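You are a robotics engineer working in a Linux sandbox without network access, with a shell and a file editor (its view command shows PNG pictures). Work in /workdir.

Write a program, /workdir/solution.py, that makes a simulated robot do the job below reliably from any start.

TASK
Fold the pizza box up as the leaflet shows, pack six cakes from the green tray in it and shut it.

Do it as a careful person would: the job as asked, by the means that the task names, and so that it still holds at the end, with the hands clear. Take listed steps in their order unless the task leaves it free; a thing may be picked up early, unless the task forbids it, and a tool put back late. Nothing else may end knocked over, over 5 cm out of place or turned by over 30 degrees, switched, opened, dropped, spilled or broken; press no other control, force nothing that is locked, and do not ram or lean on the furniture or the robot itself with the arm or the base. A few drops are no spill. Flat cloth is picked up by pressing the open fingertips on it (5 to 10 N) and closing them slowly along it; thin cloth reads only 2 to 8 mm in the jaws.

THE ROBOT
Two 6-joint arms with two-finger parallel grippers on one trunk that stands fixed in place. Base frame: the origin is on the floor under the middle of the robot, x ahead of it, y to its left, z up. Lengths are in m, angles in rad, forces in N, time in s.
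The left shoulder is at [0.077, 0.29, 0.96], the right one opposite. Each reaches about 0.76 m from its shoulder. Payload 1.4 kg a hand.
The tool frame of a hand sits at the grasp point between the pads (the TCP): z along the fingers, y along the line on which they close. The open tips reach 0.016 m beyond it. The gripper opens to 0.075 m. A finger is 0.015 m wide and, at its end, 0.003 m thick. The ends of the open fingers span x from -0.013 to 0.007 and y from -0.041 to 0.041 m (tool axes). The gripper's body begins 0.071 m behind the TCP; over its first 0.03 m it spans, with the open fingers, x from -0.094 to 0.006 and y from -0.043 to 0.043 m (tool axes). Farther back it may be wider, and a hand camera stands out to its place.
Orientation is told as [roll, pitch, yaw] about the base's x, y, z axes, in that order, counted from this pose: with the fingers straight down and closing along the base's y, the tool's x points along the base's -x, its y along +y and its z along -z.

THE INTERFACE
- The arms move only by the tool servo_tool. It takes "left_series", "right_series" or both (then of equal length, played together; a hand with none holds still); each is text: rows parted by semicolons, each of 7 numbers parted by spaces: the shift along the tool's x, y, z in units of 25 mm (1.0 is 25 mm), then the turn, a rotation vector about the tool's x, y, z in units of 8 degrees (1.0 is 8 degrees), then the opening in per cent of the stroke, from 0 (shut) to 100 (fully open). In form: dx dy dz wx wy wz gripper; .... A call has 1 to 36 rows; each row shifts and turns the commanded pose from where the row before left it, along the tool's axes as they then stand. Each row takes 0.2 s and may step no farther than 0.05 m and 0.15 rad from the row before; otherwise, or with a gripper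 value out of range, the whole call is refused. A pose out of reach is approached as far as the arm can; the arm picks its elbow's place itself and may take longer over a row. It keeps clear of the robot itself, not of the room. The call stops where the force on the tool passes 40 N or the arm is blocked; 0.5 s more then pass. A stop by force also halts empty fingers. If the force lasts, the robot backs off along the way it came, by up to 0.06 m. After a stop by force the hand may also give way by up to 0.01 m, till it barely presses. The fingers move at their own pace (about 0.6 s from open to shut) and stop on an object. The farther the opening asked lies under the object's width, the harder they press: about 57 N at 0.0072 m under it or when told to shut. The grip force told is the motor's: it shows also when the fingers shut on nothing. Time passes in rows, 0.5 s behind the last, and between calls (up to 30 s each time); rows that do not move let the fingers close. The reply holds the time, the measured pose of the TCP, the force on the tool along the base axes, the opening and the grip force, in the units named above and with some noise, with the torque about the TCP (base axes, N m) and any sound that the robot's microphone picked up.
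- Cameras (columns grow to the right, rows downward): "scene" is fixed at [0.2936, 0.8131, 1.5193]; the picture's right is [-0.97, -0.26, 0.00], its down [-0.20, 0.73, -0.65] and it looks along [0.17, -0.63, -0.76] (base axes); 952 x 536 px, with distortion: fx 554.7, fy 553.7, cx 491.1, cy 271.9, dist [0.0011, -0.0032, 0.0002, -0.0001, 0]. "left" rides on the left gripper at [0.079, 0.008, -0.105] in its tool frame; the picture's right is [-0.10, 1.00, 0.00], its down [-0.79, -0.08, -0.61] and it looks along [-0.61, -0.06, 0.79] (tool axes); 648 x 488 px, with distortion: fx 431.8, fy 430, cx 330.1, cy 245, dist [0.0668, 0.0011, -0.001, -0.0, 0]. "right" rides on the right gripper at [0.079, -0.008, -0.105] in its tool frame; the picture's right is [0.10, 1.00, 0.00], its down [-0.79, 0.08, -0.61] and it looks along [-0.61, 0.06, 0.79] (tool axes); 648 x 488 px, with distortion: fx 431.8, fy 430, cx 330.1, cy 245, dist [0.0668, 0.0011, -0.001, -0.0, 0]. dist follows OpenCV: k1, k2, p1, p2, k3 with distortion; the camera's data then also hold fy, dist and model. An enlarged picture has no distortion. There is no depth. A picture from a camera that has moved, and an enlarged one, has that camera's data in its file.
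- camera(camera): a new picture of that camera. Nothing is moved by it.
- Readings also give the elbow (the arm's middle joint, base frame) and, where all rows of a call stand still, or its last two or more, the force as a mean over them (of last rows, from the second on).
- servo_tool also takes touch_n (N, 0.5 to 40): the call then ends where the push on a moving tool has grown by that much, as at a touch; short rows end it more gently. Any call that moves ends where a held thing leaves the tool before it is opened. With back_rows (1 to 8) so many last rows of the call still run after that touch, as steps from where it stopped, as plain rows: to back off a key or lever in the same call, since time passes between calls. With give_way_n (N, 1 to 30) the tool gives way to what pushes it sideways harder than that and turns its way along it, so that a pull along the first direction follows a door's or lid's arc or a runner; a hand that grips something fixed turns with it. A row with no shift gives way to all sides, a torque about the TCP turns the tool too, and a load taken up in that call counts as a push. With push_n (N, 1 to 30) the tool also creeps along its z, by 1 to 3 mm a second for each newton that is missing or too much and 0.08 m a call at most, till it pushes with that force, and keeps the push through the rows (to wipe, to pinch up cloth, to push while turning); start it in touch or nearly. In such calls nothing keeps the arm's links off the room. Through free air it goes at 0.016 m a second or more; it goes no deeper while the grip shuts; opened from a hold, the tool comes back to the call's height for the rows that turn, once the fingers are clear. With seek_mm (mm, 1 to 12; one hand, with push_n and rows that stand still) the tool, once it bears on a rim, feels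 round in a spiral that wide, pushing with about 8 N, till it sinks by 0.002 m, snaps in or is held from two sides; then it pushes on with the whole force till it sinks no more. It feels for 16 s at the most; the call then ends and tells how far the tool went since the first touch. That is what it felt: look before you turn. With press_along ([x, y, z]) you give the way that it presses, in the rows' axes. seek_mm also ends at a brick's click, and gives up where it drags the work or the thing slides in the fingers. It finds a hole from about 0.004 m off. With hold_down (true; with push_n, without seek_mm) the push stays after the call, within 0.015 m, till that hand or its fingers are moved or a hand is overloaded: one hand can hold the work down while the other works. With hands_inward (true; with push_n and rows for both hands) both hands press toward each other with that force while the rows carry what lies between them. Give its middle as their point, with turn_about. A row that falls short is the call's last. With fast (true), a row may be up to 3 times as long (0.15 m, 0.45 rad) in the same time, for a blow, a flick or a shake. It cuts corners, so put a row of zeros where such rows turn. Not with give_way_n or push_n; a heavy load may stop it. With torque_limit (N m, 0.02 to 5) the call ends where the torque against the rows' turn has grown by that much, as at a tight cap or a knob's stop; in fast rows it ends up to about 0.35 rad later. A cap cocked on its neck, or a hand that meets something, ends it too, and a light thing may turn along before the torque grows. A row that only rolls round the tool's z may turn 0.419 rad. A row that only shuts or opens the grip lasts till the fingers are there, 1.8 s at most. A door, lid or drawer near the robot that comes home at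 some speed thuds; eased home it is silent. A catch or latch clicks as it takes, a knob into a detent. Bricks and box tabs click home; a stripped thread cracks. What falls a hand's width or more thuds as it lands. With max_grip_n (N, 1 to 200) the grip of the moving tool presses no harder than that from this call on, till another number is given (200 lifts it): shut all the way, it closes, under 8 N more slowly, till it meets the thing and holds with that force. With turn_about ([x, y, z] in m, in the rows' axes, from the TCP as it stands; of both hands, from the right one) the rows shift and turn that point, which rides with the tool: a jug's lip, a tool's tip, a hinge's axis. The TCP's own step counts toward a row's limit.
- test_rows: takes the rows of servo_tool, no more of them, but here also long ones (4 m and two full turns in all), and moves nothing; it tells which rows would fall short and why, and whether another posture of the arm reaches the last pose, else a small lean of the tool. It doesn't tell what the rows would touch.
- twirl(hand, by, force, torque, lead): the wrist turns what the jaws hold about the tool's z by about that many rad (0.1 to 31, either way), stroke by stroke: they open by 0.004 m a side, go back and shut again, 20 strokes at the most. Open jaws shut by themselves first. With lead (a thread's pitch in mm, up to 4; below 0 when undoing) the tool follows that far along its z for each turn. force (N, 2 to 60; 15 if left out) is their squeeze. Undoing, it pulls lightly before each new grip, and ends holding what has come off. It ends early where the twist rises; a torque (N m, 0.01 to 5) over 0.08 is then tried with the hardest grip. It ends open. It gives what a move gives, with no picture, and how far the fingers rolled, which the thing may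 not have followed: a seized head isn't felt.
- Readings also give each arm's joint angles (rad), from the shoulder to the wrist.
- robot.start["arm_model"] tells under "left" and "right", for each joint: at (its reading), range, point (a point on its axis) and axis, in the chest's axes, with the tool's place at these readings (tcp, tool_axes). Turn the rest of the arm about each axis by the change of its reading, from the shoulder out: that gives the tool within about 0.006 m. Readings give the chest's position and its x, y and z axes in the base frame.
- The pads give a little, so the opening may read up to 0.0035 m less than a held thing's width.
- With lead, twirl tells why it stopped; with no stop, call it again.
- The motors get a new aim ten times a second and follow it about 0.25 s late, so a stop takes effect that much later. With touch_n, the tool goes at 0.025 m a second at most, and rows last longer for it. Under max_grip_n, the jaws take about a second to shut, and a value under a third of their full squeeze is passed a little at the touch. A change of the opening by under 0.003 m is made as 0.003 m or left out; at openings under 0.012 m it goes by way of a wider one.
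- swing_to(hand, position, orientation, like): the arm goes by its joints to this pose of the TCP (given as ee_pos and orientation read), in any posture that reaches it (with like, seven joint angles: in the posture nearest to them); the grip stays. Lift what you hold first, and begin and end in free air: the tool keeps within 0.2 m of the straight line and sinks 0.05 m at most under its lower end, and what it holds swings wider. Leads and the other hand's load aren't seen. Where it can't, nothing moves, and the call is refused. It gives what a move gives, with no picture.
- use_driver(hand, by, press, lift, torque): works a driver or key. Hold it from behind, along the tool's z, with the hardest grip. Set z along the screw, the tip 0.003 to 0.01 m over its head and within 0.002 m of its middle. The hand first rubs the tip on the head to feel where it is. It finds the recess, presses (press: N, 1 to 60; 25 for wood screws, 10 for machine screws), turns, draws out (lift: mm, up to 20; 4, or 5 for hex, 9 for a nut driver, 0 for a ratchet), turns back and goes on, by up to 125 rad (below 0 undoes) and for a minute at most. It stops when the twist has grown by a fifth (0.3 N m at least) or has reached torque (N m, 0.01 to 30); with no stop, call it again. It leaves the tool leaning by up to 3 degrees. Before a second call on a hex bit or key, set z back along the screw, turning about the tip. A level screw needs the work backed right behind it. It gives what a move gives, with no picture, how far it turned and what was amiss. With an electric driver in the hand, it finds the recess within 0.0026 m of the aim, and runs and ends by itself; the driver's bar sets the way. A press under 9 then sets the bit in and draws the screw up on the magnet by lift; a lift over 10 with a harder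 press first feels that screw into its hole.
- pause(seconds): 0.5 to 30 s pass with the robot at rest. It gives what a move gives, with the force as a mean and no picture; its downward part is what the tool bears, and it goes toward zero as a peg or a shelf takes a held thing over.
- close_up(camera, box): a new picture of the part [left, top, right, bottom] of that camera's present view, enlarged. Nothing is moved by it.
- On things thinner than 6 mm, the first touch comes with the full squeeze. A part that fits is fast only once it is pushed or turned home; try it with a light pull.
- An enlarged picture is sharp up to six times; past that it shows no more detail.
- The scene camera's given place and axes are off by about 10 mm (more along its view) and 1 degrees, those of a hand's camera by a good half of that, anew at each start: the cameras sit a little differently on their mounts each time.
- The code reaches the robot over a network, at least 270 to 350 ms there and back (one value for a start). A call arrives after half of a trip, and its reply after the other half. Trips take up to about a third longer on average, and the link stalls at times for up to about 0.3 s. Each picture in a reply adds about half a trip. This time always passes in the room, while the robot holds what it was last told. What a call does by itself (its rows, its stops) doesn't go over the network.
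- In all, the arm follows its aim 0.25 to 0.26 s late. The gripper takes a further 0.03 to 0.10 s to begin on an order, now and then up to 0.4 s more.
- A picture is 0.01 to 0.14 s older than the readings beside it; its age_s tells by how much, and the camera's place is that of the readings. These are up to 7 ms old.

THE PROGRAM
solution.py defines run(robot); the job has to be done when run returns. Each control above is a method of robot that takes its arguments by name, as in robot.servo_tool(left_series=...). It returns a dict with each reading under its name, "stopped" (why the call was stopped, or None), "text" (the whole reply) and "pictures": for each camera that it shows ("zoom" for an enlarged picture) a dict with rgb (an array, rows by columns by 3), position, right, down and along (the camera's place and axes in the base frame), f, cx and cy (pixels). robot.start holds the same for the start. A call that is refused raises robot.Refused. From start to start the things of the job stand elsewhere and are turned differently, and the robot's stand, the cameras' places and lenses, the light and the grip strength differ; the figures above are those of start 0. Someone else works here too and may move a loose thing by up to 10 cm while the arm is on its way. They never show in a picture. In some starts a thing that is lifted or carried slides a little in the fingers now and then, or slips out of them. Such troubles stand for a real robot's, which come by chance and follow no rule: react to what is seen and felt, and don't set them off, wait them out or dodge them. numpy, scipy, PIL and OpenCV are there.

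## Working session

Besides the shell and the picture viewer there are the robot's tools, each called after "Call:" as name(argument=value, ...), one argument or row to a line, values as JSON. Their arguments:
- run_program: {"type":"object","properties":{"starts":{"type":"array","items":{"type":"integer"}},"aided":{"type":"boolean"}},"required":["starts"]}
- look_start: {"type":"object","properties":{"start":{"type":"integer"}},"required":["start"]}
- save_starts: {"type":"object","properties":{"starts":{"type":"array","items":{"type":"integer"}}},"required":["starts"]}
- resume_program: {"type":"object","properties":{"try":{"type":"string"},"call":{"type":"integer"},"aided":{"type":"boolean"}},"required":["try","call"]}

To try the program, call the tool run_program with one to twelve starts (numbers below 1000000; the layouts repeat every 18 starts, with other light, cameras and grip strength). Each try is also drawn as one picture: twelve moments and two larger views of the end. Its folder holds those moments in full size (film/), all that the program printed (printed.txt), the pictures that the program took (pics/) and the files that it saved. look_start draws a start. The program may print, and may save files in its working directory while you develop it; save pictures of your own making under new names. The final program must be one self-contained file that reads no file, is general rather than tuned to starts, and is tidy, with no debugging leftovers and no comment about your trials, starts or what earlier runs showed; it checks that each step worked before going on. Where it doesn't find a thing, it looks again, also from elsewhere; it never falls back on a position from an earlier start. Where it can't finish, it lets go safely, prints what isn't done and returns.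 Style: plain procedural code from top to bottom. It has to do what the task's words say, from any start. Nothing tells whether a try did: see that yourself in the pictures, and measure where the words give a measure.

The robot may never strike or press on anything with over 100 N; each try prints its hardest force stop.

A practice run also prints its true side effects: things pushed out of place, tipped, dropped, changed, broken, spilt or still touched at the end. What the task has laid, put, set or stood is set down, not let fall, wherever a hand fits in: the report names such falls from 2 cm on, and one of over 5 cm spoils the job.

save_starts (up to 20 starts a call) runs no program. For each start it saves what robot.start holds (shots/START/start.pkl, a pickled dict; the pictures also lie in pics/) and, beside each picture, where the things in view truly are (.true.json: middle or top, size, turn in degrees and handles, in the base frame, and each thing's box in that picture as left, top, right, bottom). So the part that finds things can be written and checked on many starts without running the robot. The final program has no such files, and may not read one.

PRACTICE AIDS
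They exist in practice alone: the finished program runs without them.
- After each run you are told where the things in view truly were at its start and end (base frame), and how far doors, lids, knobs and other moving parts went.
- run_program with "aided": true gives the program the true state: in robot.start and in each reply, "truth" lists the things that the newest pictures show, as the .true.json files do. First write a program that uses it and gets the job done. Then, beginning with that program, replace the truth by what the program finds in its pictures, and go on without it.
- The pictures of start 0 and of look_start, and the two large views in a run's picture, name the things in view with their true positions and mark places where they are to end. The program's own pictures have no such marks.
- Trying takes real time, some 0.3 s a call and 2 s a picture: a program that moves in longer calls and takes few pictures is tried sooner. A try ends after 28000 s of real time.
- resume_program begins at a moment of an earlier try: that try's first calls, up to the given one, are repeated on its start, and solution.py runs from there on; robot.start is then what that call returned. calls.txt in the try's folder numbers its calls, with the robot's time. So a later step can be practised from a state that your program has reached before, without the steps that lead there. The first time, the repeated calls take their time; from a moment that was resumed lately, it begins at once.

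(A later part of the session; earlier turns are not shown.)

```bash
cd /workdir; sed -n 1,420p dev/two.py
```

```text
SPRINGBACK = [0, 13, 17, 29, 40, 54, 71, 102, 119, 146], [0, 0, 3, 10, 16, 24, 34, 51, 63, 88]
CREASE_MOMENT = 1.3
ROLL = 35
DOUBLE_WALL = 'front wall', 'wall top', 'inner wall', 'near front ear', 'far front ear'


def springs_back(name, peak):
    believe(name, max(angle_of(name), np.interp(peak, *SPRINGBACK)))


def lifted(hand, height=0.075):
    aim = pose(*S['aim', hand][:3])
    return raised(hand, aim, max(height, aim[0][2] - TABLE + 0.04))


def lift(hand, height=0.075):
    make_room(hand, lifted(hand, height))
    go(hand, pose(*S['aim', hand][:3]), lifted(hand, height))


def let_go():
    play({hand: through(hand, [pose(*S['aim', hand][:3])]) for hand in HANDS})
    play({hand: through(hand, [lifted(hand)]) for hand in HANDS})


def hovering(hand, aim, distance=0.08):
    return eased(hand, pose(aim[0] - aim[1][:, 2] * distance, *aim[1:3]))


def hardest(hand, aim, direction, most=18.0, besides=np.zeros(3)):
    """The hardest push this way, besides a given one, that the soft arm gives at this pose without taking itself for blocked."""
    (a, A, *_), (b, B, *_) = (strained(hand, pose(*aim[:3], force)) for force in (np.zeros(3), unit(direction) * 10 + besides))
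    return besides + unit(direction) * min(most, 0.95 / np.linalg.norm(b - a), 3.2 / Rotation.from_matrix(A.T @ B).magnitude())


def reach_merit(hand, *poses):
    return np.interp(margin(hand, *poses), [-1, 0.04, 0.2], [-2, 0, 0.05])


def room_merit(room, least, ample):
    """Room counts a little up to an ample measure, and heavily where it falls under the least."""
    return np.interp(room, [least - 0.1, least, ample], [-2, 0, 2.5 * (ample - least)])


def stances(hand, spots, against, angles={}):
    """Poses in which the shut fingers can press on the card at these spots, each with its merit."""
    frames, found = panel_frames(angles), []
    for spot in spots:
        point = on_box(*spot, 0.003)
        out = outward(hand, point)
        for back, sideways, roll in itertools.product((-15, 0, 15, 28, 40), (-30, -15, 0, 15, 30), range(-100, 101, 40)):
            aim = pose(point, rot(cross(out, UP), back) @ rot(out, sideways) @ rot(UP, roll) @ facing(-out))
            if point[0] > S['edge'] + 0.012 and (reach := margin(hand, aim)) > 0.05:
                balls = spheres(hand, aim)
                if (room := off_card(balls[2:], frames)) > 0.004 and (height := (balls[14:, 2] - balls[14:, 3]).min() - TABLE) > 0.025:
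                    aim = pose(*aim[:3], hardest(hand, aim, -UP, besides=against))
                    room = min(room, 0.015) + min(height, 0.05)
                    found.append((min(reach, 0.25) * 0.15 - np.hypot(back, sideways) * 0.0002 + 2 * room + np.interp(-aim[3][2], [5, 9, 18], [-0.08, 0.012, 0.066])
                                  + room_merit(leeway(hand, aim), 0.01, 0.025), aim))
    return [stance for stance in found if stance[0] > 0]


def team_up(works, spots, against=np.zeros(3), angles={}):
    """The best pair of a work, given as (hand, merit, poses, particulars), and a hold for the other hand."""
    pairs, frames = [], panel_frames()
    for hand in {work[0] for work in works}:
        holder = other(hand)
        holds = [(merit, aim, claimed(holder, raised(holder, aim, 0.075)), taken(holder, aim)) for merit, aim in stances(holder, spots, against, angles)]
        rated = [(merit + reach_merit(hand, *poses) + 3 * min(off_card(spheres(hand, poses[1])[8:], frames), 0.012), poses, how)
                 for worker, merit, poses, how in works if worker == hand and holds]
        for merit, poses, how in sorted(rated, key=lambda work: -work[0])[:14]:
            waiting, busy = claimed(hand, poses[0]), np.vstack([taken(hand, p) for p in poses])
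            merit += room_merit(min(leeway(hand, p) for p in poses), 0.008, 0.022)
            for worth, aim, over, down in holds:
                spin = max(abs(cross(p[0] - aim[0], p[3])[2]) for p in poses)
                room = room_merit(min(apart(over, waiting), apart(down, busy)), 0.028, 0.048)
                pairs.append((merit + worth + room - 0.2 * max(spin - 0.25, 0), hand, how, aim, poses))
    return best(pairs or [(-9, None, None, None, None)])


def press(hand, aim):
    go(hand, raised(hand, aim, aim[0][2] - TABLE + 0.015))
    go(hand, pose(*aim[:3]), pose(*aim[:3], UP * aim[3][2] * 0.7), aim, step=0.006)


def supposing(place, function, *arguments):
    """What the function would give with the box at this place."""
    now, X['box'] = X['box'], np.array(place, float)
    result = function(*arguments)
    X['box'] = now
    return result


def box_room(rest=(-0.025, 0.06)):
    """The room that the box leaves to the leaflet and the trunk and to the tray, and how far its point `rest` is in from the table's edge."""
    points = placed(RIM[::4], RIM_PANEL[::4])
    low = points[points[:, 2] < TABLE + 0.04, :2]
    return np.array([off_room(np.c_[points, np.zeros(len(points))]), cdist(low, S['tray'][:, :2]).min() - 0.06, on_box(*rest)[0] - S['edge']])


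def best_place(ideal, *rest):
    """The place nearest to an ideal one (x, y, degrees) that has room for the box; its cost, and that of the present place."""
    def cost(place):
        return abs(place - ideal) @ [1, 0.5, 0.15] + 3 * np.maximum(0.028 - supposing(place, box_room, *rest), 0).sum()

    ideal = np.multiply(ideal, [1, 1, np.pi / 180])
    place = np.array([ideal[0], max(ideal[1], S['tray'][:, 1].max() + 0.3), ideal[2]])
    for step in [0.03] * 6 + [0.01] * 4 + [0.004] * 3:
        place = min((place + np.multiply(way, [step, step, 3 * step]) for way in itertools.product((0, -1, 1), repeat=3)), key=cost)
    return place, cost(place), cost(X['box'])


def better_place(plan, merit):
    """A place nearby where the arms have more room for a plan that has this merit here, or None."""
    def cost(place):
        return 0.2 * abs(place - X['box']) @ [1, 1, 0.2] + np.interp(supposing(place, box_room).min(), [-0.1, 0.004, 0.02], [5, 0.06, 0])

    places = X['box'] + np.array(list(itertools.product(range(-4, 5), range(-2, 3), range(-3, 4)))) * [0.01, 0.03, 0.09]
    worth, found = merit + 0.05, None
    for place in sorted(places, key=cost)[:100] if merit < 0.29 else []:
        if (value := supposing(place, plan)[0] - cost(place)) > worth:
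            worth, found = value, place
        if found is not None and worth > 0.33 - cost(place):
            break
    return found


def get_ready(plan, movable=True):
    """Moves the box if the plan is cramped where it stands, brings both hands over their places and looks.
    Returns the working hand, the particulars of its work and the hold."""
    merit, hand, how, stance, poses = plan()
    for _ in range(2 * movable):
        if (place := better_place(plan, merit)) is None:
            break
        note('SHIFT %.2f' % merit, np.round(X['box'] * [1000, 1000, 57.3]), np.round(place * [1000, 1000, 57.3]))  #D
        shift(place)
        merit, hand, how, stance, poses = plan()
    if hand is None:
        raise Trouble('no arm reaches there')
    plan_info(hand, how, stance, poses, merit)  #D
    travel(hand, poses[0])
    travel(other(hand), raised(other(hand), stance, max(0.075, stance[0][2] - TABLE + 0.03)))
    look(*HANDS)
    return hand, how, stance


def shift(place):
    (carry if angle_of('far front ear') > 60 else drag)(place)
    inspect()


def drag(place):
    """Both hands press on the card and slide it to this place (x, y, turn). They turn it best from far apart.
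    Where the soft arms lag, they are sent farther."""
    origin, change = box_frame()[0], place - X['box']

    def path(hand, aim):
        points = [origin + k * change * [1, 1, 0] + turned(UP * change[2] * k) @ (aim[0] - origin) for k in np.linspace(0, 1, 16)]
        pull = (points[-1] - points[0]) / max(np.linalg.norm(points[-1] - points[0]), 0.012)
        return [eased(hand, pose(point + 0.006 * pull, aim[1], 0, (0.5 * pull - UP) * 6), limit=24) for point in points]

    def spots(v):
        return [(u, v) for u in (-0.04, 0.02, 0.06) if supposing(place, on_box, u, v)[0] > S['edge'] + 0.02][:2]

    works = [('left', merit + 0.3 * v, [raised('left', aim, 0.075), *(pose(*p[:3], -UP * 6) for p in path('left', aim)[::15])], aim)
             for v in (0.16, 0.25) for merit, aim in stances('left', spots(v), np.zeros(3))]
    _, *aims = get_ready(lambda: best((merit - 0.6 * v, *rest) for v in (-0.04, -0.11) for merit, *rest in [team_up(works, spots(v))]), False)
    for hand, aim in zip(HANDS, aims):
        press(hand, pose(*aim[:3], -UP * 6))
    play({hand: (way := path(hand, aim)) + way[-1:] * 2 for hand, aim in zip(HANDS, aims)})
    for _ in range(4):
        lags = {hand: (S['aim', hand][0] - measured(hand)[0]) * [1, 1, 0] for hand in HANDS}
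        show('dragged to %s' % np.round(place * [1000, 1000, 57.3]), HANDS)  #D
        if max(map(np.linalg.norm, lags.values())) < 0.006:
            break
        for hand, lag in lags.items():
            S['trim', hand] = S['trim', hand] + lag * min(0.9, 0.018 / (np.linalg.norm(lag) + 1e-6))
        play({hand: [S['aim', hand]] * 3 for hand in HANDS})
    X['box'] = place
    S.update({('trim', hand): np.zeros(3) for hand in HANDS})
    play({hand: [pose(*S['aim', hand][:3], -UP * 4)] * 2 for hand in HANDS})
    let_go()


def section(name, place, sign, sideways, way=1):
    """An upright plane across a crease of the base: a point under the crease, the way outward, the axes of a tool that closes in it."""
    outline = PANELS[name][1]
    along = unit(outline[1] - outline[0])
    out = box_frame()[1] @ cross(UP, along) * way
    R = rot(out, sideways) @ facing(sign * cross(out, UP))
    return on_box(*((outline[0] + outline[1]) / 2 + np.abs(along) * place)[:2], max(-0.006 * R[2, 0], 0.01 * R[2, 0])), out, R


def finger(plane, s, z, push=0.0, down=0.0, gap=0.07, lean=4.0, which=1):
    """The pose that has the outer fingertip (or the inner one) at s beyond the crease and z over the table, and pushes inward and down."""
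    point, out, R = plane
    T = rot(cross(UP, out), lean)
    return pose(point + out * s + UP * z - which * T @ out * gap / 2, T @ R, gap, -out * push - UP * down)


def fingertip(hand, plane, which=1):
    """Where that fingertip has got to in the plane."""
    point, out, _ = plane
    tip, R = measured(hand)
    tip = tip - FLEX * S['aim', hand][3][:3] + which * R[:, 1] * np.sign(R[:, 1] @ out) * S['reply'][hand + '_grip_width'] / 2
    return np.array([out, UP]) @ (tip - point)


def catch_path(plane, width, force, resistance, top, n=23):
    """Carries an edge up by friction till the crease has given way."""
    path = []
    for a in np.radians(top) * np.linspace(0, 1, n) ** 1.35:
        along, across = force * np.cos(a), resistance * min(1, 0.12 + a / 0.24)
        path.append(finger(plane, width * np.cos(a), width * np.sin(a), along * np.cos(a) + across * np.sin(a), along * np.sin(a) - across * np.cos(a)))
    return path


def feel_table(hand, plane, s):
    """Sets the outer finger on the table and returns the plane with the height that it felt."""
    go(hand, finger(plane, s, 0.015))
    go(hand, finger(plane, s, 0), finger(plane, s, 0, 0, 4), step=0.006, wait=1)
    info('table', hand, plane)  #D
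    return plane[0] + UP * np.clip(fingertip(hand, plane)[1], -0.003, 0.008), *plane[1:]


def feel_edge(hand, plane, s, z, force):
    """Pushes the outer finger against an edge that should be at s and returns the plane, moved to where the edge is."""
    go(hand, finger(plane, s + 0.01, z, 0, 2 * (z < 0.003)), *(finger(plane, s, z, push, 2 * (z < 0.003)) for push in (3, force)), step=0.005, wait=2)
    info('edge', hand, plane)  #D
    return plane[0] + plane[1] * np.clip(fingertip(hand, plane)[0] - s, -0.006, 0.006), *plane[1:]


def awkwardness(plane, width, place, sign, sideways, way=1):
    """A flap is best taken in its middle, with the hand upright, and not just at the table's edge."""
    return -0.001 * abs(sideways) - 0.1 * abs(place) - 3 * max(0.025 - abs((plane[0] + plane[1] * width)[0] - S['edge'] - 0.005), 0)


def catch_edge(name, width, way, force, top, spots, onward=lambda plane: [], angles={}):
    """Lifts the edge that lies this far from a crease, outward or across the base, while the other hand holds the card down beyond it."""
    resistance = CREASE_MOMENT * np.linalg.norm(np.diff(PANELS[name][1][:2], axis=0)) / width + 0.2

    def plan():
        works = []
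        for hand, *how in itertools.product(HANDS, (-0.045, -0.015, 0.015), (-1, 1), range(-36, 37, 6), [way]):
            plane = section(name, *how)
            poses = [eased(hand, finger(plane, width + 0.01, 0.08)), *catch_path(plane, width, force, resistance, top, 3), *onward(plane)[::-5]]
            works.append((hand, awkwardness(plane, width, *how), poses, how))
        return team_up(works, spots, plane[1] * force * 0.45, angles)

    hand, how, stance = get_ready(plan)
    press(other(hand), stance)
    plane = feel_edge(hand, feel_table(hand, section(name, *how), width + 0.01), width, 0, force)
    path = catch_path(plane, width, force, resistance, top)
    play({hand: path})
    info('carried', hand, plane)  #D
    return hand, plane, path


def break_side(where):
    """Breaks a side's crease: one hand holds that side flat, the other lifts the opposite edge of the blank."""
    name, width, sign = where + ' side', 0.2539, 1 if where == 'far' else -1
    hand, plane, path = catch_edge(name, width, -1, 6, 33, [(sign * 0.119, v) for v in (-0.06, -0.035, -0.01, 0.015)])
    s, z = fingertip(hand, plane)
    if np.hypot(s, z) > width - 0.013:
        springs_back(name, np.degrees(np.arctan2(z, s)))
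        play({hand: path[-2:4:-2] + [finger(plane, width + 0.012, 0.012)]})
    note('broken r%.0f' % (np.hypot(s, z) * 1000))  #D
    let_go()


def sweep_pose(plane, width, angle, resistance):
    """Holds a flap at this angle: up to upright with the finger's face behind its edge, from there with the tip on its back."""
    a = np.radians(angle)
    depth = np.interp(angle, [10, 45, 90, 130], [0.007, 0.011, 0.014, 0.009])
    if angle <= 90:
        push = resistance * np.interp(angle, [20, 90], [1.6, 1])
        return finger(plane, width * np.cos(a) + 0.001, max(0.001, width * np.sin(a) - depth), push, (push * np.sin(a) - resistance) * np.cos(a),
                      np.interp(angle, [50, 90], [0.07, 0.03]))
    radius, force = width - depth, resistance * width / (width - depth)
    return finger(plane, radius * np.cos(a) + HALF_CARD * np.sin(a), HALF_CARD + radius * np.sin(a) - HALF_CARD * np.cos(a),
                  force * np.sin(a), -force * np.cos(a), 0.03)


def last_push(hand, plane, width, peak, resistance):
    """A side that is to stay upright has to be pressed hard against its stop."""
    aim = sweep_pose(plane, width, peak, resistance)
    return pose(*aim[:3], hardest(hand, aim, -0.42 * plane[1] - UP, 15.0)) if peak > 130 else aim


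def raise_flap(name, width, peak, places, spots):
    """Raises a flap of the base whose edge is off the table while the other hand holds the base down."""
    resistance = CREASE_MOMENT * np.linalg.norm(np.diff(PANELS[name][1][:2], axis=0)) / width

    def plan():
        works = []
        for hand, *how in itertools.product(HANDS, places, (-1, 1), range(-42, 43, 6)):
            plane = section(name, *how)
            poses = [eased(hand, finger(plane, width + 0.01, 0.08)), finger(plane, 0.02, width + 0.035, gap=0.04),
                     *(sweep_pose(plane, width, a, resistance) for a in (10, 50, 90)), last_push(hand, plane, width, peak, resistance)]
            works.append((hand, awkwardness(plane, width, *how), poses, how))
        return team_up(works, spots, plane[1] * resistance * 0.7)

    hand, how, stance = get_ready(plan)
    press(other(hand), stance)
    now = angle_of(name)
    s, z = width * np.cos(np.radians(now)), width * np.sin(np.radians(now))
    plane = feel_table(hand, section(name, *how), s + 0.01 + 0.008 * (now > 25))
    if now < 25:
        plane = feel_edge(hand, plane, s, max(z - 0.008, 0), 1.6 * resistance)
    path = [sweep_pose(plane, width, a, resistance * min(1, 0.1 + (now < 25) + (a - now) / 25)) for a in np.linspace(now, min(peak - 6, 140), 26)]
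    go(hand, *path[:13], step=0.02)
    info('half', hand, plane)  #D
    if now < 25 and peak > 130 and fingertip(hand, plane)[0] > 0.036:
        raise Trouble('the finger jammed on the edge')
    go(hand, *path[13:], last_push(hand, plane, width, peak, resistance), step=0.02, wait=3)
    if peak > 130 and fingertip(hand, plane)[1] > 0.01:
        S['reply'] = S['robot'].pause(seconds=30)
    s, z = fingertip(hand, plane)
    reached = np.degrees(np.arctan2(z - HALF_CARD, s) - HALF_CARD / width)
    info('reached %.0f F%.0f' % (reached, np.linalg.norm(S['aim', hand][3])), hand, plane)  #D
    springs_back(name, reached)
    now = angle_of(name)
    go(hand, *(sweep_pose(plane, width, a, resistance * k) for a, k in zip(np.linspace(min(reached, peak), min(now, 90), 6), np.linspace(1, 0, 6))),
       finger(plane, width * np.cos(np.radians(now)) + 0.014, width * np.sin(np.radians(now)) - 0.008, gap=0.04))
    info('off', hand, plane)  #D
    let_go()


def fold_side(where):
    sign = 1 if where == 'near' else -1
    raise_flap(where + ' side', 0.0509, 151, (-0.045, -0.015, 0.015), [(sign * u, v) for u in (0.055,) for v in (-0.06, -0.035, -0.01, 0.015)])


def grasping(hand, name, point, R, gap, angles):
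    """The pose of a hand that holds a panel by its faces; point and axes are told for the flat blank."""
    turns, shifts = panel_frames(angles)
    k = NAMES.index(name)
    return eased(hand, pose(turns[k] @ point + shifts[k], turns[k] @ R, gap), limit=0 if 'front ear' in name else 10)


def along_knots(knots, n):
    return [[np.interp(k, np.arange(len(knots)), column) for column in zip(*knots)] for k in np.linspace(0, len(knots) - 1, n)]


def wall_grip(how, gap=0.0, force=0.0):
    """The right hand's pose on a wall of the formed box."""
    point, out, R = section(*how)
    return pose(point - out * 0.0035 * (how[0] == 'front wall') + UP * 0.024, R, gap, -UP * force, cross(out, UP) * force * 0.015)


def wall_grips():
    """The ways to grip the box where it now stands, with the merit of each and the room that it takes up.
    A squeeze works the front wall's tabs loose, so the sides are better."""
    walls, frames, found = ['near side', 'far side', 'front wall'][:2 + (S['clicks'] >= 2)], panel_frames(), {}
    for how in itertools.product(walls, (-0.045, -0.02, 0.0, 0.03), (-1, 1), range(-40, 41, 10)):
        aim = wall_grip(how, 0, 8)
        if (reach := margin('right', aim, hovering('right', aim, 0.05))) > 0.04:
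            held, balls = DOUBLE_WALL if how[0] == 'front wall' else how[:1], np.vstack([spheres('right', wall_grip(how, gap)) for gap in (0, 0.05)])
            room = min(leeway('right', aim), leeway('right', hovering('right', wall_grip(how, 0.05))),
                       off_card(spheres('right', aim)[6:], frames) + 0.008, off_card(balls, frames, held) + 0.004)
            cost = 0.0002 * abs(how[3]) + 0.15 * (how[0] == 'front wall') + 4 * max(S['edge'] + 0.012 - aim[0][0], 0)
            found[how] = np.interp(reach, [0.04, 0.15], [0, 0.02]) + room_merit(room, 0.012, 0.022) - cost, taken('right', aim)
    return found


def take_box(how):
    """The right hand grips a wall."""
    travel('right', hovering('right', wall_grip(how, 0.05), 0.08))
    look('right')
    settle('right', hovering('right', wall_grip(how, 0.05), 0.04))
    go('right', wall_grip(how, 0.05), step=0.012, wait=1)
    go('right', wall_grip(how), wait=4)
    show('taken %s' % (how,), ['right'])  #D
    if MOCK: return  #D
    if not 0.001 < S['reply']['right_grip_width'] < 0.016:
        raise Trouble('the wall is not in the fingers')


def move_box(how, place):
    steps = along_knots([X['box'], place], 2 + int(np.linalg.norm((place - X['box']) * [40, 40, 9])))
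    go('right', *(supposing(step, wall_grip, how, 0, 1) for step in steps))
    X['box'] = place
    go('right', wall_grip(how, 0, 8), wait=1)
    show('moved to %s' % np.round(place * [1000, 1000, 57.3]), ['right'])  #D


def leave_box(how):
    go('right', wall_grip(how), wall_grip(how, 0.035), wait=2)
    go('right', hovering('right', S['aim', 'right'], 0.07))


def carry(place):
    """Moves the box to this place by one of its walls."""
    here, there = wall_grips(), supposing(place, wall_grips)
    how = best((here[how][0] + there[how][0] - 0.1 * abs(how[1]), how) for how in here if how in there)[1]
    take_box(how)
    move_box(how, place)
    leave_box(how)


def tab_path(name, point, R, ahead, peak, lean, n):
    """The left hand comes to a panel, takes it by its faces and turns it in to `peak`, while it leans the panel that bears it to that angle.
    A front ear is kept level and borne up a little, to pass over the front wall's edge and the slots."""
    (bearer, outline), now = PANELS[name], angle_of(name)
    point = np.array([*point, HALF_CARD]) + R[:, 0] * 0.004
    first = grasping('left', name, point, rot(outline[1] - outline[0], ahead) @ R, 0.055 if bearer == 'lid' else 0.035, {})
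    bends = ({name: np.interp(k, [0, 1], [now + max(ahead, 0), peak]), bearer: np.interp(k, [0, 0.5], [angle_of(bearer), lean])} for k in np.linspace(0, 1, n))
    return [hovering('left', first, 0.06), first, *(pose(*grasping('left', name, point, R, 0, angles)[:3], UP * 2.5 * ('front' in name)) for angles in bends)]


def tab_works(name, point, directions, peak, leans):
    """The ways to bend a panel with the fingers in one of these directions, the first of which are the better."""
    works = []
    for (rank, into), sign, ahead, lean in itertools.product(enumerate(directions), (-1, 1), (0, -12, 12) if angle_of(name) > -27 else (0, 15, 30), leans):
        R = np.array([cross(sign * UP, into), sign * UP, into]).T
        if 'wing' not in name or R[0, 0] * point[0] < 0:
            how = name, point, R, ahead, peak, lean
            works.append(('left', -0.0005 * abs(ahead) - 0.008 * rank - 0.0004 * abs(lean - angle_of(PANELS[name][0])), tab_path(*how, 5), how))
```

```bash
cd /workdir; sed -n 420,819p dev/two.py
```

```text
            works.append(('left', -0.0005 * abs(ahead) - 0.008 * rank - 0.0004 * abs(lean - angle_of(PANELS[name][0])), tab_path(*how, 5), how))
    return works


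def bend_tab(how):
    """Bends the panel and holds it a while, so that its crease takes the set."""
    name, point, R, _, peak, lean = how
    hand, poses = 'left', tab_path(*how, 21)
    settle(hand, hovering(hand, poses[1], 0.03))
    go(hand, poses[1], step=0.01, wait=1)
    go(hand, pose(*poses[2][:3]), wait=4)
    show('grip', [hand])  #D
    go(hand, poses[2], *poses[2:], turn=0.14, wait=1)
    S['robot'].pause(seconds=12)
    peep('peak', hand)  #D
    believe(name, 0.59 * (peak - 5))
    poses = [grasping(hand, name, np.array([*point, HALF_CARD]) + R[:, 0] * 0.004, R, 0, dict(zip(lineage(name), angles)))
             for angles in along_knots([(peak, lean), (angle_of(name) + 8, 89 if name.endswith('ear') else lean)], 10)]
    go(hand, *poses, turn=0.14)
    go(hand, pose(*poses[-1][:2], 0.04), wait=2)
    go(hand, hovering(hand, S['aim', hand], 0.05 if name.endswith('ear') else 0.09))
    lift(hand)


def fold_ear(where, end):
    """The left hand bends an ear in while the right one presses on the flat front wall or, later, on the base."""
    u = 1 if where == 'far' else -1
    if end == 'front':
        v, tilts, peak, spots = -0.116, (0, 12, -12, 24), 140, [(-u * 0.07, -0.17), (-u * 0.03, -0.17)]
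    else:
        v, tilts, peak, spots = 0.118, (-12, 0, 12), 156, [(x, y) for x in (-0.06, -0.02, 0.02, 0.06) for y in (-0.045, -0.025)]
    directions = [rot(UP, u * tilt) @ [-u, 0, 0] for tilt in tilts]
    _, how, stance = get_ready(lambda: team_up(tab_works(f'{where} {end} ear', (u * 0.127, v), directions, peak, [84 if end == 'front' else 90]), spots))
    press('right', stance)
    bend_tab(how)
    let_go()


def fold_held(name, point, directions, peak, lids, yaws):
    """The right hand turns the box to where the left one can best bend this panel, and holds it there."""
    def options(cost):
        grips, found = wall_grips(), []
        works = [(merit + reach_merit('left', *poses), poses, how) for _, merit, poses, how in tab_works(name, point, directions, peak, lids)]
        for merit, poses, how in sorted(works, key=lambda work: -work[0])[:6]:
            busy = np.vstack([taken('left', p) for p in poses])
            merit += room_merit(min(leeway('left', p) for p in poses), 0.012, 0.028) + 3 * min(off_card(spheres('left', poses[1])[8:]), 0.012) - cost
            found += [(merit + worth + here.get(grip, -0.03) + room_merit(apart(busy, holding), 0.035, 0.055), X['box'], grip, how)
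                      for grip, (worth, holding) in grips.items()]
        return found

    here = {grip: worth for grip, (worth, _) in wall_grips().items() if worth > -0.03}
    places = [best_place([x, 0.115, yaw])[:2] for yaw in yaws for x in (0.38, 0.41, 0.44, 0.47)]
    merit, place, grip, how = best(option for place, cost in places for option in supposing(place, options, 0.2 * cost + 0.02 * abs(place[2] - X['box'][2])))
    if grip not in here:
        shift(place)
    take_box(grip)
    move_box(grip, place)
    plan_info('left', [*how[3:], np.degrees(np.arcsin(how[2][int(name.endswith('ear')), 2]))], S['aim', 'right'], tab_path(*how, 9), merit)  #D
    inspect(hands=['left'])
    travel('left', tab_path(*how, 2)[0])
    look('left')
    bend_tab(how)
    leave_box(grip)


def fold_wing(where):
    u = 1 if where == 'far' else -1
    fold_held(where + ' wing', (u * 0.128, 0.25), [rot(UP, -u * tilt) @ [0, -1, 0] for tilt in (20, 14, 8, 2)], 157, angle_of('lid') + np.array([0, -15, 15]), (0, 15, 30, 45, 60))


def fold_lid_flap():
    fold_held('lid flap', (0.03, 0.305), [rot(UP, tilt) @ [0, -1, 0] for tilt in (0, 20, -20)], 118, np.array([65, 55, 45]) - angle_of('back wall'), (-25, -12, 0))


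def tipping(hand, where, place, sign, tilt):
    """A hand takes a side by its faces and lifts the base about the front wall's crease."""
    u = 1 if where == 'far' else -1
    R = rot(UP, tilt) @ np.array([(0, -sign * u, 0), (0, 0, sign), (-u, 0, 0)]).T
    tip, R = grasping(hand, where + ' side', np.array([u * 0.132, place, HALF_CARD]), R, 0, {})[:2]
    point, out, _ = section('front wall', 0, 1, 0)
    turns = [(rot(cross(UP, out), a), min(1, a / 14)) for a in np.linspace(0, 40, 13)]
    return [pose(tip, R, 0.035)] + [eased(hand, pose(point + T @ (tip - point), T @ R, 0, T @ UP * 2.8 * k), limit=10) for T, k in turns]


def break_front():
    """Breaks the front wall's crease: one hand holds that wall flat, the other lifts the base."""
    def plan():
        works = []
        for hand, *how in itertools.product(HANDS, ('near', 'far'), (0.025, 0.055), (-1, 1), (-30, -15, 0, 15, 30)):
            poses = tipping(hand, *how)
            works.append((hand, -0.0005 * abs(how[3]), [hovering(hand, poses[0], 0.06), *poses[::5], poses[-1]], how))
        return team_up(works, [(0, -0.099)])

    hand, how, stance = get_ready(plan)
    press(other(hand), stance)
    poses = tipping(hand, *how)
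    go(hand, hovering(hand, poses[0], 0.04), poses[0], step=0.02, wait=1)
    go(hand, poses[1], wait=3)
    show('grip', [hand])  #D
    go(hand, *poses[1:], wait=2)
    show('tipped', [hand])  #D
    springs_back('front wall', 27)
    go(hand, *poses[-2:0:-1])
    go(hand, poses[0], wait=2)
    let_go()


def raise_front():
    raise_flap('front wall', 0.1065, 90, (-0.02, 0, 0.02), [(u, 0.025) for u in (-0.04, -0.015, 0.015, 0.04)])


def roll_pose(plane, wall, fold, moment, gap=0.03):
    """The inner finger holds the inner wall bent over by `fold` from the front wall, pressing as steeply as friction lets it."""
    w, f, radius = np.radians(wall), np.radians(wall + fold), 0.044
    steep = f + np.radians(np.interp(fold, [0, 25, 80, 105], [0, 17, 17, 5]))
    return finger(plane, 0.051 * np.cos(w) + radius * np.cos(f) + 0.003 * np.sin(f), HALF_CARD + 0.051 * np.sin(w) + radius * np.sin(f) - HALF_CARD * np.cos(f),
                  moment / radius * np.sin(steep), -moment / radius * np.cos(steep), gap, np.interp(wall + fold, [110, 165], [10, -8]), -1)


def tuck_pose(plane, fold):
    """Bends the inner wall down by this angle with the inner finger while the outer one backs the front wall."""
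    f = np.radians(fold)
    s = -0.004 - 0.037 * np.cos(f) - HALF_CARD * np.sin(f)
    return finger(plane, s, 0.0525 - 0.037 * np.sin(f) + HALF_CARD * np.cos(f), np.interp(fold, [0, 25, 50], [-1, -2, 0]), np.interp(fold, [0, 45, 80], [8.5, 6, 3]),
                  np.interp(fold, [25, 50], [0.016, 0.003]) - s, np.interp(fold, [0, 25], [-8, 0]), -1)


def roll_path(plane):
    """Breaks the wall top's crease against the ears, lets them spring back, and rolls the inner wall over them and down.
    A wall that has been rolled before is pushed upright with the outer finger instead."""
    now, fold = angle_of('front wall'), angle_of('wall top') + angle_of('inner wall')
    if fold > 85:
        path = [finger(plane, 0.038 * np.cos(a) + 0.002, 0.038 * np.sin(a), 7 * k * np.sin(a), -7 * k * np.cos(a), OPEN, 30)
                for k in np.linspace(0, 1, 9) for a in [np.radians(now - 20 + (110 - now) * k)]]
        path += [finger(plane, 0.002, 0.038, *knot) for knot in along_knots([(7, 0, OPEN, 30), (6, 0, 0.05, 35), (1, 5, 0.042, 0)], 9)]
        return path + [tuck_pose(plane, fold) for fold in np.linspace(26, 62, 9)]
    w, f = np.radians([now, now + fold])
    path = [finger(plane, 0.051 * np.cos(w) + 0.0555 * max(np.cos(f), 0) + 0.022, 0.051 * np.sin(w) + 0.0555 * np.sin(f) - 0.016, 0, 0, 0.03, 10, -1)]
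    for knots, n in [([(now + 5, fold, 0.02), (86, fold + 5, 0.13)], 8), ([(88, fold + 10, 0.18), (91, max(27, fold + 15), 0.28), (90, max(70, fold + 20), 0.29)], 12),
                     ([(88, 62, 0.2), (66, max(36, fold), 0.06)], 4), ([(70, max(44, fold), 0.1), (80, 72, 0.28), (80, 102, 0.36, 0.055)], 12)]:
        path += [roll_pose(plane, *knot) for knot in along_knots([(*knot, 0.03)[:4] for knot in knots], n)]
    return path + [tuck_pose(plane, fold) for fold in np.linspace(5, 62, 13)]


def roll_front():
    def plan():
        works, rolled = [], panel_frames({'front wall': 90, 'wall top': 90, 'inner wall': 45})
        for how in itertools.product((-0.03, -0.015, 0, 0.03), (-1, 1), range(-48, 49, 6)):
            path = roll_path(section('front wall', *how))
            merit = room_merit(off_card(spheres('right', path[-1])[4:], rolled), 0.009, 0.016) + reach_merit('right', *path[::4]) - 0.001 * abs(how[2]) - 0.1 * abs(how[0])
            works.append(('right', merit, [raised('right', path[0], 0.12)] + path[::8] + path[-1:], how))
        return team_up(works, [(u, v) for u in (-0.05, 0, 0.05) for v in (0.02, 0.04)], box_frame()[1][:, 1] * -2)

    hand, how, stance = get_ready(plan)
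    plane = section('front wall', *how)
    press(other(hand), stance)
    if angle_of('front wall') < 82:
        path = roll_path(plane)
        S['clicks'] = 0
        go(hand, raised(hand, path[0], 0.12), path[0], wait=1)
        for i in range(1, len(path), 4):
            go(hand, *path[i:i + 4])
            info('roll %.0f' % (S['reply'][hand + '_grip_width'] * 1000), hand, plane, -1)  #D
        if fingertip(hand, plane, -1)[1] > 0.04:
            raise Trouble('the inner wall did not go down')
    else:
        go(hand, *(finger(plane, -0.0035, z, 0, 0, 0.04, 0, 0) for z in (0.09, 0.02)), step=0.015)
    for name in *DOUBLE_WALL, 'near side', 'far side':
        believe(name, 90)
    seat_tabs(hand, *how)


def top_holds(hand):
    """Poses in which the shut fingers press across the top of the double wall, each with its merit."""
    u, v, _ = box_frame()[1].T
    for place, sign, lean, inward in itertools.product((-0.08, -0.055, 0.055, 0.08), (-1, 1), range(-40, 41, 10), (0, 10, 20)):
        R = rot(v, lean) @ rot(u, -inward) @ facing(sign * v)
        aim = pose(on_box(place, -0.076, 0.055) + 0.003 * R[:, 0], R)
        if margin(hand, aim) > 0.04 and aim[0][0] > S['edge'] + 0.012:
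            aim = pose(*aim[:3], hardest(hand, aim, -UP, 26.0))
            yield reach_merit(hand, aim) + room_merit(leeway(hand, aim), 0.01, 0.025) - 0.0003 * abs(lean) - 0.001 * abs(inward - 10) - 0.003 * aim[3][2], aim


def seat_tabs(hand, place, sign, sideways):
    """One hand presses on top of the double wall and the other pinches it, in turns, till the tabs click into their slots.
    The wall top is held down a while before and after, so that its crease takes the set."""
    def pinching(place, sideways, gap=0.025):
        return finger(section('front wall', place, sign, sideways), 0.002, 0.018, 0, 0.1, gap, 0)

    holder, options = other(hand), []
    holds = [(merit, aim, np.vstack([taken(holder, p) for p in (aim, raised(holder, aim, 0.1))])) for merit, aim in top_holds(holder)]
    for u, lean in itertools.product((-0.045, -0.03, -0.015, 0, 0.03), range(-48, 49, 6)):
        pinch = pinching(u, lean)
        busy = np.vstack([taken(hand, p) for p in (pinch, raised(hand, pinch, 0.075))])
        room = min(leeway(hand, pinch), off_card(spheres(hand, pinch)[4:], but=DOUBLE_WALL))
        worth = reach_merit(hand, pinch) + room_merit(room, 0.01, 0.022) - 0.3 * abs(u) - 0.3 * abs(u - place) - 0.001 * abs(lean - sideways)
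        options += [(worth + merit + room_merit(apart(balls, busy), 0.028, 0.045), aim, pinch, (u, lean)) for merit, aim, balls in holds]
    merit, stance, pinch, how = best(options)
    plan_info(hand, how, stance, [pinch], merit)  #D
    go(hand, pinching(place, sideways), pinch, step=0.01, wait=1)
    show('open', [hand])  #D
    lift(holder, 0.08)
    travel(holder, raised(holder, stance, 0.08))
    settle(holder, raised(holder, stance, 0.07))
    press(holder, stance)
    show('pressed', HANDS)  #D
    S['robot'].pause(seconds=12)
    shut = pinching(*how, 0.009)
    for _ in range(4):
        go(holder, pose(*stance[:3], -UP * 7))
        go(hand, shut, pose(*shut[:2], 0, -UP * 6), step=0.003, wait=5)
        show('shut clicks %d' % S['clicks'], HANDS)  #D
        go(holder, stance)
        go(hand, S['aim', hand], wait=4, max_grip_n=12)
        show('eased clicks %d' % S['clicks'], HANDS)  #D
        go(hand, pose(*shut[:2], 0.024, -UP * 2), wait=4, max_grip_n=200)
        show('slipped clicks %d' % S['clicks'])  #D
        if MOCK: S['clicks'] = 2  #D
        if S['clicks'] >= 2:
            S['robot'].pause(seconds=25)
            peep('set', holder)  #D
            break
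    let_go()


def holding_lid(plane, wall, lid, gap=0.0, depth=0.065, pull=0.0, push=0.0):
    """Holds the lid by its faces from above, pulls along it and pushes across it; the plane is that of the lid's crease in the flat blank."""
    w, a, radius = np.radians(wall), np.radians(wall + lid), 0.1963 - depth
    return finger(plane, 0.051 * (np.cos(w) - 1) + radius * np.cos(a), HALF_CARD + 0.051 * np.sin(w) + radius * np.sin(a),
                  push * np.sin(a) - pull * np.cos(a), -push * np.cos(a) - pull * np.sin(a), gap, 90 - wall - lid, 0)


def lid_pull(plane):
    """The lid's crease is the weaker one, so the back wall is raised by a pull along the lid."""
    return [holding_lid(plane, wall, 100 - 0.85 * wall, 0, 0.065, np.interp(wall, [10, 30, 70], [2, 4, 4.5]), np.interp(wall, [10, 70], [0.5, 2])) for wall in range(10, 71, 4)]


def raise_lid():
    width, resistance = 0.1963, 1.0
    hand, plane, _ = catch_edge('lid', width, 1, 7, 62, [(u, v) for u in (-0.07, -0.045, -0.02) for v in (0.005, 0.02)], lid_pull, {'back wall': 65, 'lid': 45})
    go(hand, eased(hand, finger(plane, 0.13, 0.19)), finger(plane, 0.21, 0.13), finger(plane, 0.21, 0.03))
    info('freed', hand, plane)  #D
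    go(hand, *(sweep_pose(plane, width, a, resistance) for a in np.linspace(12, 112, 24)), step=0.015, wait=1)
    picture('right'); info('swept', hand, plane)  #D
    go(hand, holding_lid(plane, 8, 90, 0.03), step=0.012)
    path = lid_pull(plane)
    go(hand, holding_lid(plane, 8, 90), wait=4)
    picture('right'); info('grasped %.1f' % (S['reply'][hand + '_grip_width'] * 1000), hand, plane, 0)  #D
    go(hand, *path, wait=1)
    S['robot'].pause(seconds=10)
    peep('lid', 'right')  #D
    believe('back wall', 30)
    believe('lid', 53)
    go(hand, holding_lid(plane, 50, 42), holding_lid(plane, 27, 54), step=0.012)
    go(hand, holding_lid(plane, 27, 54, 0.05), wait=2)
    go(hand, eased(hand, holding_lid(plane, 27, 54, 0.05, -0.025)))
    lift(other(hand))


def wall_planes():
    """Planes across the back wall's crease in which the left hand can lie nearly level behind it, each with its merit."""
    for place, sign, sideways in itertools.product((-0.03, 0, 0.03), (-1, 1), range(-30, 31, 6)):
        _, out, R = section('back wall', place, sign, sideways)
        plane = on_box(place, 0.0815), out, R
        poses = [straddle(plane, 22, 0, 0.1), straddle(plane, 45, 0), straddle(plane, 90, 8), straddle(plane, 90, 6, 0, 17)]
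        yield min(margin('left', *poses), 0.2) - 0.002 * abs(sideways) - abs(place), plane


def straddle(plane, wall, force, behind=0.0, lean=None):
    """The open hand pushes the back wall with its lower finger, while its upper one is over the lid."""
    lean = lean or np.interp(wall, [22, 50], [67, 75])
    w, steep = np.radians([wall, min(wall + 15, 98)])
    s, z = 0.043 * np.cos(w) + 0.002 * np.sin(w) + behind, HALF_CARD + 0.043 * np.sin(w) - HALF_CARD * np.cos(w) + 0.3 * max(behind - 0.035, 0)
    tip, R, *rest = finger(plane, s, z, force * np.sin(steep), -force * np.cos(steep), OPEN, lean)
    lower, T = plane[0] + plane[1] * s + UP * z, rot(R[:, 2], np.interp(lean, [32, 60], [ROLL, 0]))
    return lower + T @ (tip - lower), T @ R, *rest


def holding_cake(hand, bottom, turn, lean, gap=0.0, rise=0.0, force=0.0):
    """The pose at a cake that stands on this point; the fingers lean away from the shoulder, turned about the upright by `turn`."""
    way = rot(UP, turn) @ outward(hand, bottom)
    R = rot(cross(way, UP), lean) @ facing(-way)
    return pose(bottom + UP * (0.017 + rise) + R @ [0.003, 0, 0.008], R, gap, -UP * force)


def cake_grips(hand, bottom, others):
    """For each lean of the hand, the best turn at a cake's place, with its merit."""
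    frames, found = panel_frames(), {}
    cakes = np.array([(*cake[:2], cake[2] + 0.01, 0.023) for cake in others] + [(0, 0, 9, 0)])
    for lean, turn in itertools.product(range(0, 37, 6), range(-90, 91, 15)):
        poses = [holding_cake(hand, bottom, turn, lean, 0.056, rise) for rise in (0, 0.08)]
        reach = margin(hand, *poses)
        if reach > 0.04:
            balls = spheres(hand, poses[0])
            room = min(off_card(balls[2:], frames), 0.008) + 0.5 * min(apart(balls, cakes), 0.006) + min(*(leeway(hand, p) for p in (poses[0], hovering(hand, poses[1], 0.03))), 0.02)
            found[lean] = max(found.get(lean, (-9,)), (0.2 * min(reach, 0.15) + 8 * room - 0.0004 * lean - 0.00005 * abs(turn), turn))
    return found


def nearest_cake(point, within):
    cakes = [cake for cake in S['cakes'] if np.linalg.norm((cake - point)[:2]) < within]
    return min(cakes, key=lambda cake: np.linalg.norm(cake - point), default=None)


def free_slots():
    slots = [on_box(u, v, 0.003) for v in (0.034, -0.025) for u in (0.056, 0, -0.056)]
    return [slot for slot in slots if nearest_cake(slot, 0.013) is None]


def pack_cake():
    """Carries the cake that suits best to the next free place in the box. One that lies astray in the box comes first."""
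    def others(cake):
        return [rest for rest in S['cakes'] if rest is not cake]

    slots, options = free_slots(), []
    placed_well = [nearest_cake(on_box(u, v), 0.013) for u in (0.056, 0, -0.056) for v in (0.034, -0.025)]
    loose = [cake for cake in S['cakes'] if all(cake is not good for good in placed_well)]
    for cake in [cake for cake in loose if np.linalg.norm(cake - on_box(0, 0)) < 0.11] or loose:
        slot = next((slot for slot in slots if all(np.linalg.norm(rest - slot) > 0.047 for rest in others(cake))), slots[0])
        for hand in HANDS:
            here, there = cake_grips(hand, cake, others(cake)), cake_grips(hand, slot, others(cake))
            options += [(here[lean][0] + there[lean][0] + 0.08 * (hand == 'right') + 0.05 * cake[1], hand, cake, slot, lean, here[lean][1], there[lean][1])
                        for lean in here if lean in there]
    merit, hand, cake, slot, lean, first, second = best(options)
    note('cake', round(merit, 3), hand, np.round(cake[:2] * 1000), lean, first, second)  #D
    travel(hand, hovering(hand, holding_cake(hand, cake, first, lean, 0.066, 0.03), 0.07), wait=1)
    note_cakes(snap(hand))
    if (cake := nearest_cake(cake, 0.02)) is None:
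        raise Trouble('the cake is not where it was')
    settle(hand, holding_cake(hand, cake, first, lean, 0.066, 0.035))
    go(hand, holding_cake(hand, cake, first, lean, 0.066), step=0.012, wait=1)
    go(hand, holding_cake(hand, cake, first, lean), max_grip_n=4)
    show('cake', [hand])  #D
    if MOCK: S['reply'][hand + '_grip_width'] = 0.04; S['mock cakes'] = others(cake) + [slot]  #D
    if not 0.03 < S['reply'][hand + '_grip_width'] < 0.052:
        raise Trouble('no cake is in the fingers')
    S['cakes'] = others(cake)
    make_room(hand, holding_cake(hand, slot, second, lean, 0, 0.075))
    go(hand, holding_cake(hand, cake, first, lean, 0, 0.075), holding_cake(hand, slot, second, lean, 0, 0.075), carrying=True)
    settle(hand, holding_cake(hand, slot, second, lean, 0, 0.034), step=0.015, carrying=True)
    go(hand, holding_cake(hand, slot, second, lean), holding_cake(hand, slot, second, lean, 0, 0, 1), step=0.008, wait=1, carrying=True)
    show('set', [hand])  #D
    go(hand, holding_cake(hand, slot, second, lean, 0.054), wait=2)
    go(hand, holding_cake(hand, slot, second, lean, 0.054, 0.04), hovering(hand, holding_cake(hand, slot, second, lean, 0.054, 0.04), 0.07), step=0.02, wait=1, max_grip_n=200)
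    note_cakes(snap(hand))


def shut_lid():
    """The left hand pushes the back wall upright and the lid half down, so that its wings slip in before the back ears.
    The right one backs the box meanwhile. Then its upper finger bends the flap till the lower one meets the front wall,
    and carries it down behind that wall; last it presses the lid home."""
    back = best(wall_planes())[1]
    fronts = [section('front wall', 0, sign, sideways) for sign in (-1, 1) for sideways in range(-30, 31, 6)]
    front = max(fronts, key=lambda plane: min(margin('right', finger(plane, -0.04, 0.125, 0, 0, 0, 38), *(finger(plane, s, z, 0, 0, 0.036, 61) for s, z in ((0, 0.02), (0.025, 0.1)))), 0.2) - 0.2 * abs(plane[2][2, 0]))

    def poking(s, z, push=0.0, down=0.0):
        return finger(front, s, z, push, down, 0, 38)

    def tucking(s, z, push=0.0, down=0.0):
        return finger(front, s, z, push, down, 0.036, 61)

    def squeeze(shape, *knots):
        """Each knot has the right fingertip's place, its push inward and down, and the left hand's lean."""
        knots = along_knots(knots, 6 * len(knots) - 5) + [knots[-1]] * 2
        play({'right': [shape(*knot[:4]) for knot in knots], 'left': [straddle(back, 90, 0.5 + 0.9 * knot[2], 0, knot[4]) for knot in knots]})
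        info('sq %s' % np.round(fingertip('left', back) * 1000), 'right', front)  #D

    travel('right', poking(0.03, 0.1))
    settle('right', poking(0.012, 0.03))
    now = max(22, angle_of('back wall'))
    travel('left', straddle(back, now, 0, 0.12, 58))
    settle('left', straddle(back, now, 0, 0.1))
    go('right', poking(0.002, 0.03), step=0.006)
    for knots in ([(now, 0, 0.1, 70), (now, 0, 0.05, 72), (now, 1, 0, 74)], [(now, 1, 0, 74), (70, 4.5, 0, 75), (90, 8, 0, 70)], [(90, 8, 0, 70), (90, 8, 0, 46)]):
        knots = along_knots(knots, 12) + knots[-1:]
        play({'left': [straddle(back, *knot) for knot in knots], 'right': [poking(0.002, 0.03, max(knot[1] - 1, 0), 0.2 * knot[1]) for knot in knots]})
    S['robot'].pause(seconds=8)
    squeeze(poking, (0.002, 0.03, 7, 1.6, 46), (0.002, 0.03, 0, 0, 46))
    go('right', poking(0.045, 0.04), tucking(0.06, 0.1), step=0.015)
    go('left', straddle(back, 90, 0.5, 0, 42))
    settle('right', tucking(0.021, 0.097))
    peep('over', 'right')  #D
    knots = [(0.021, 0.097, 0, 0, 42), (0.021, 0.052, 0.5, 1, 42), (0.011, 0.044, 3.5, 2, 38), (0.002, 0.039, 7, 2, 32), (0.002, 0.019, 7, 4, 25), (0.012, 0.025, 0, 0, 25), (0.035, 0.04, 0, 0, 25)]
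    for a, b in zip(knots, knots[1:]):
        squeeze(tucking, a, b)
    go('right', poking(0.025, 0.08), poking(0.01, 0.11), poking(-0.04, 0.105), step=0.02)
    go('left', straddle(back, 90, 0, 0.01, 50), straddle(back, 90, 0, 0.09, 55))
    settle('right', poking(-0.04, 0.09))
    peep('above', 'right')  #D
    for _ in range(3):
        go('right', poking(-0.04, 0.055, 0, 1.5), step=0.006, wait=1)
        peep('home', 'right')  #D
        if (high := fingertip('right', front)[1] - 0.055) < 0.003:
            break
        S['trim', 'right'] = S['trim', 'right'] - UP * min(high, 0.008)
    S['robot'].pause(seconds=10)
    go('right', poking(-0.04, 0.06), poking(-0.02, 0.11), poking(0.08, 0.16), step=0.015)
    believe('back wall', 88)
    believe('lid', 90)
    believe('lid flap', 90)
```

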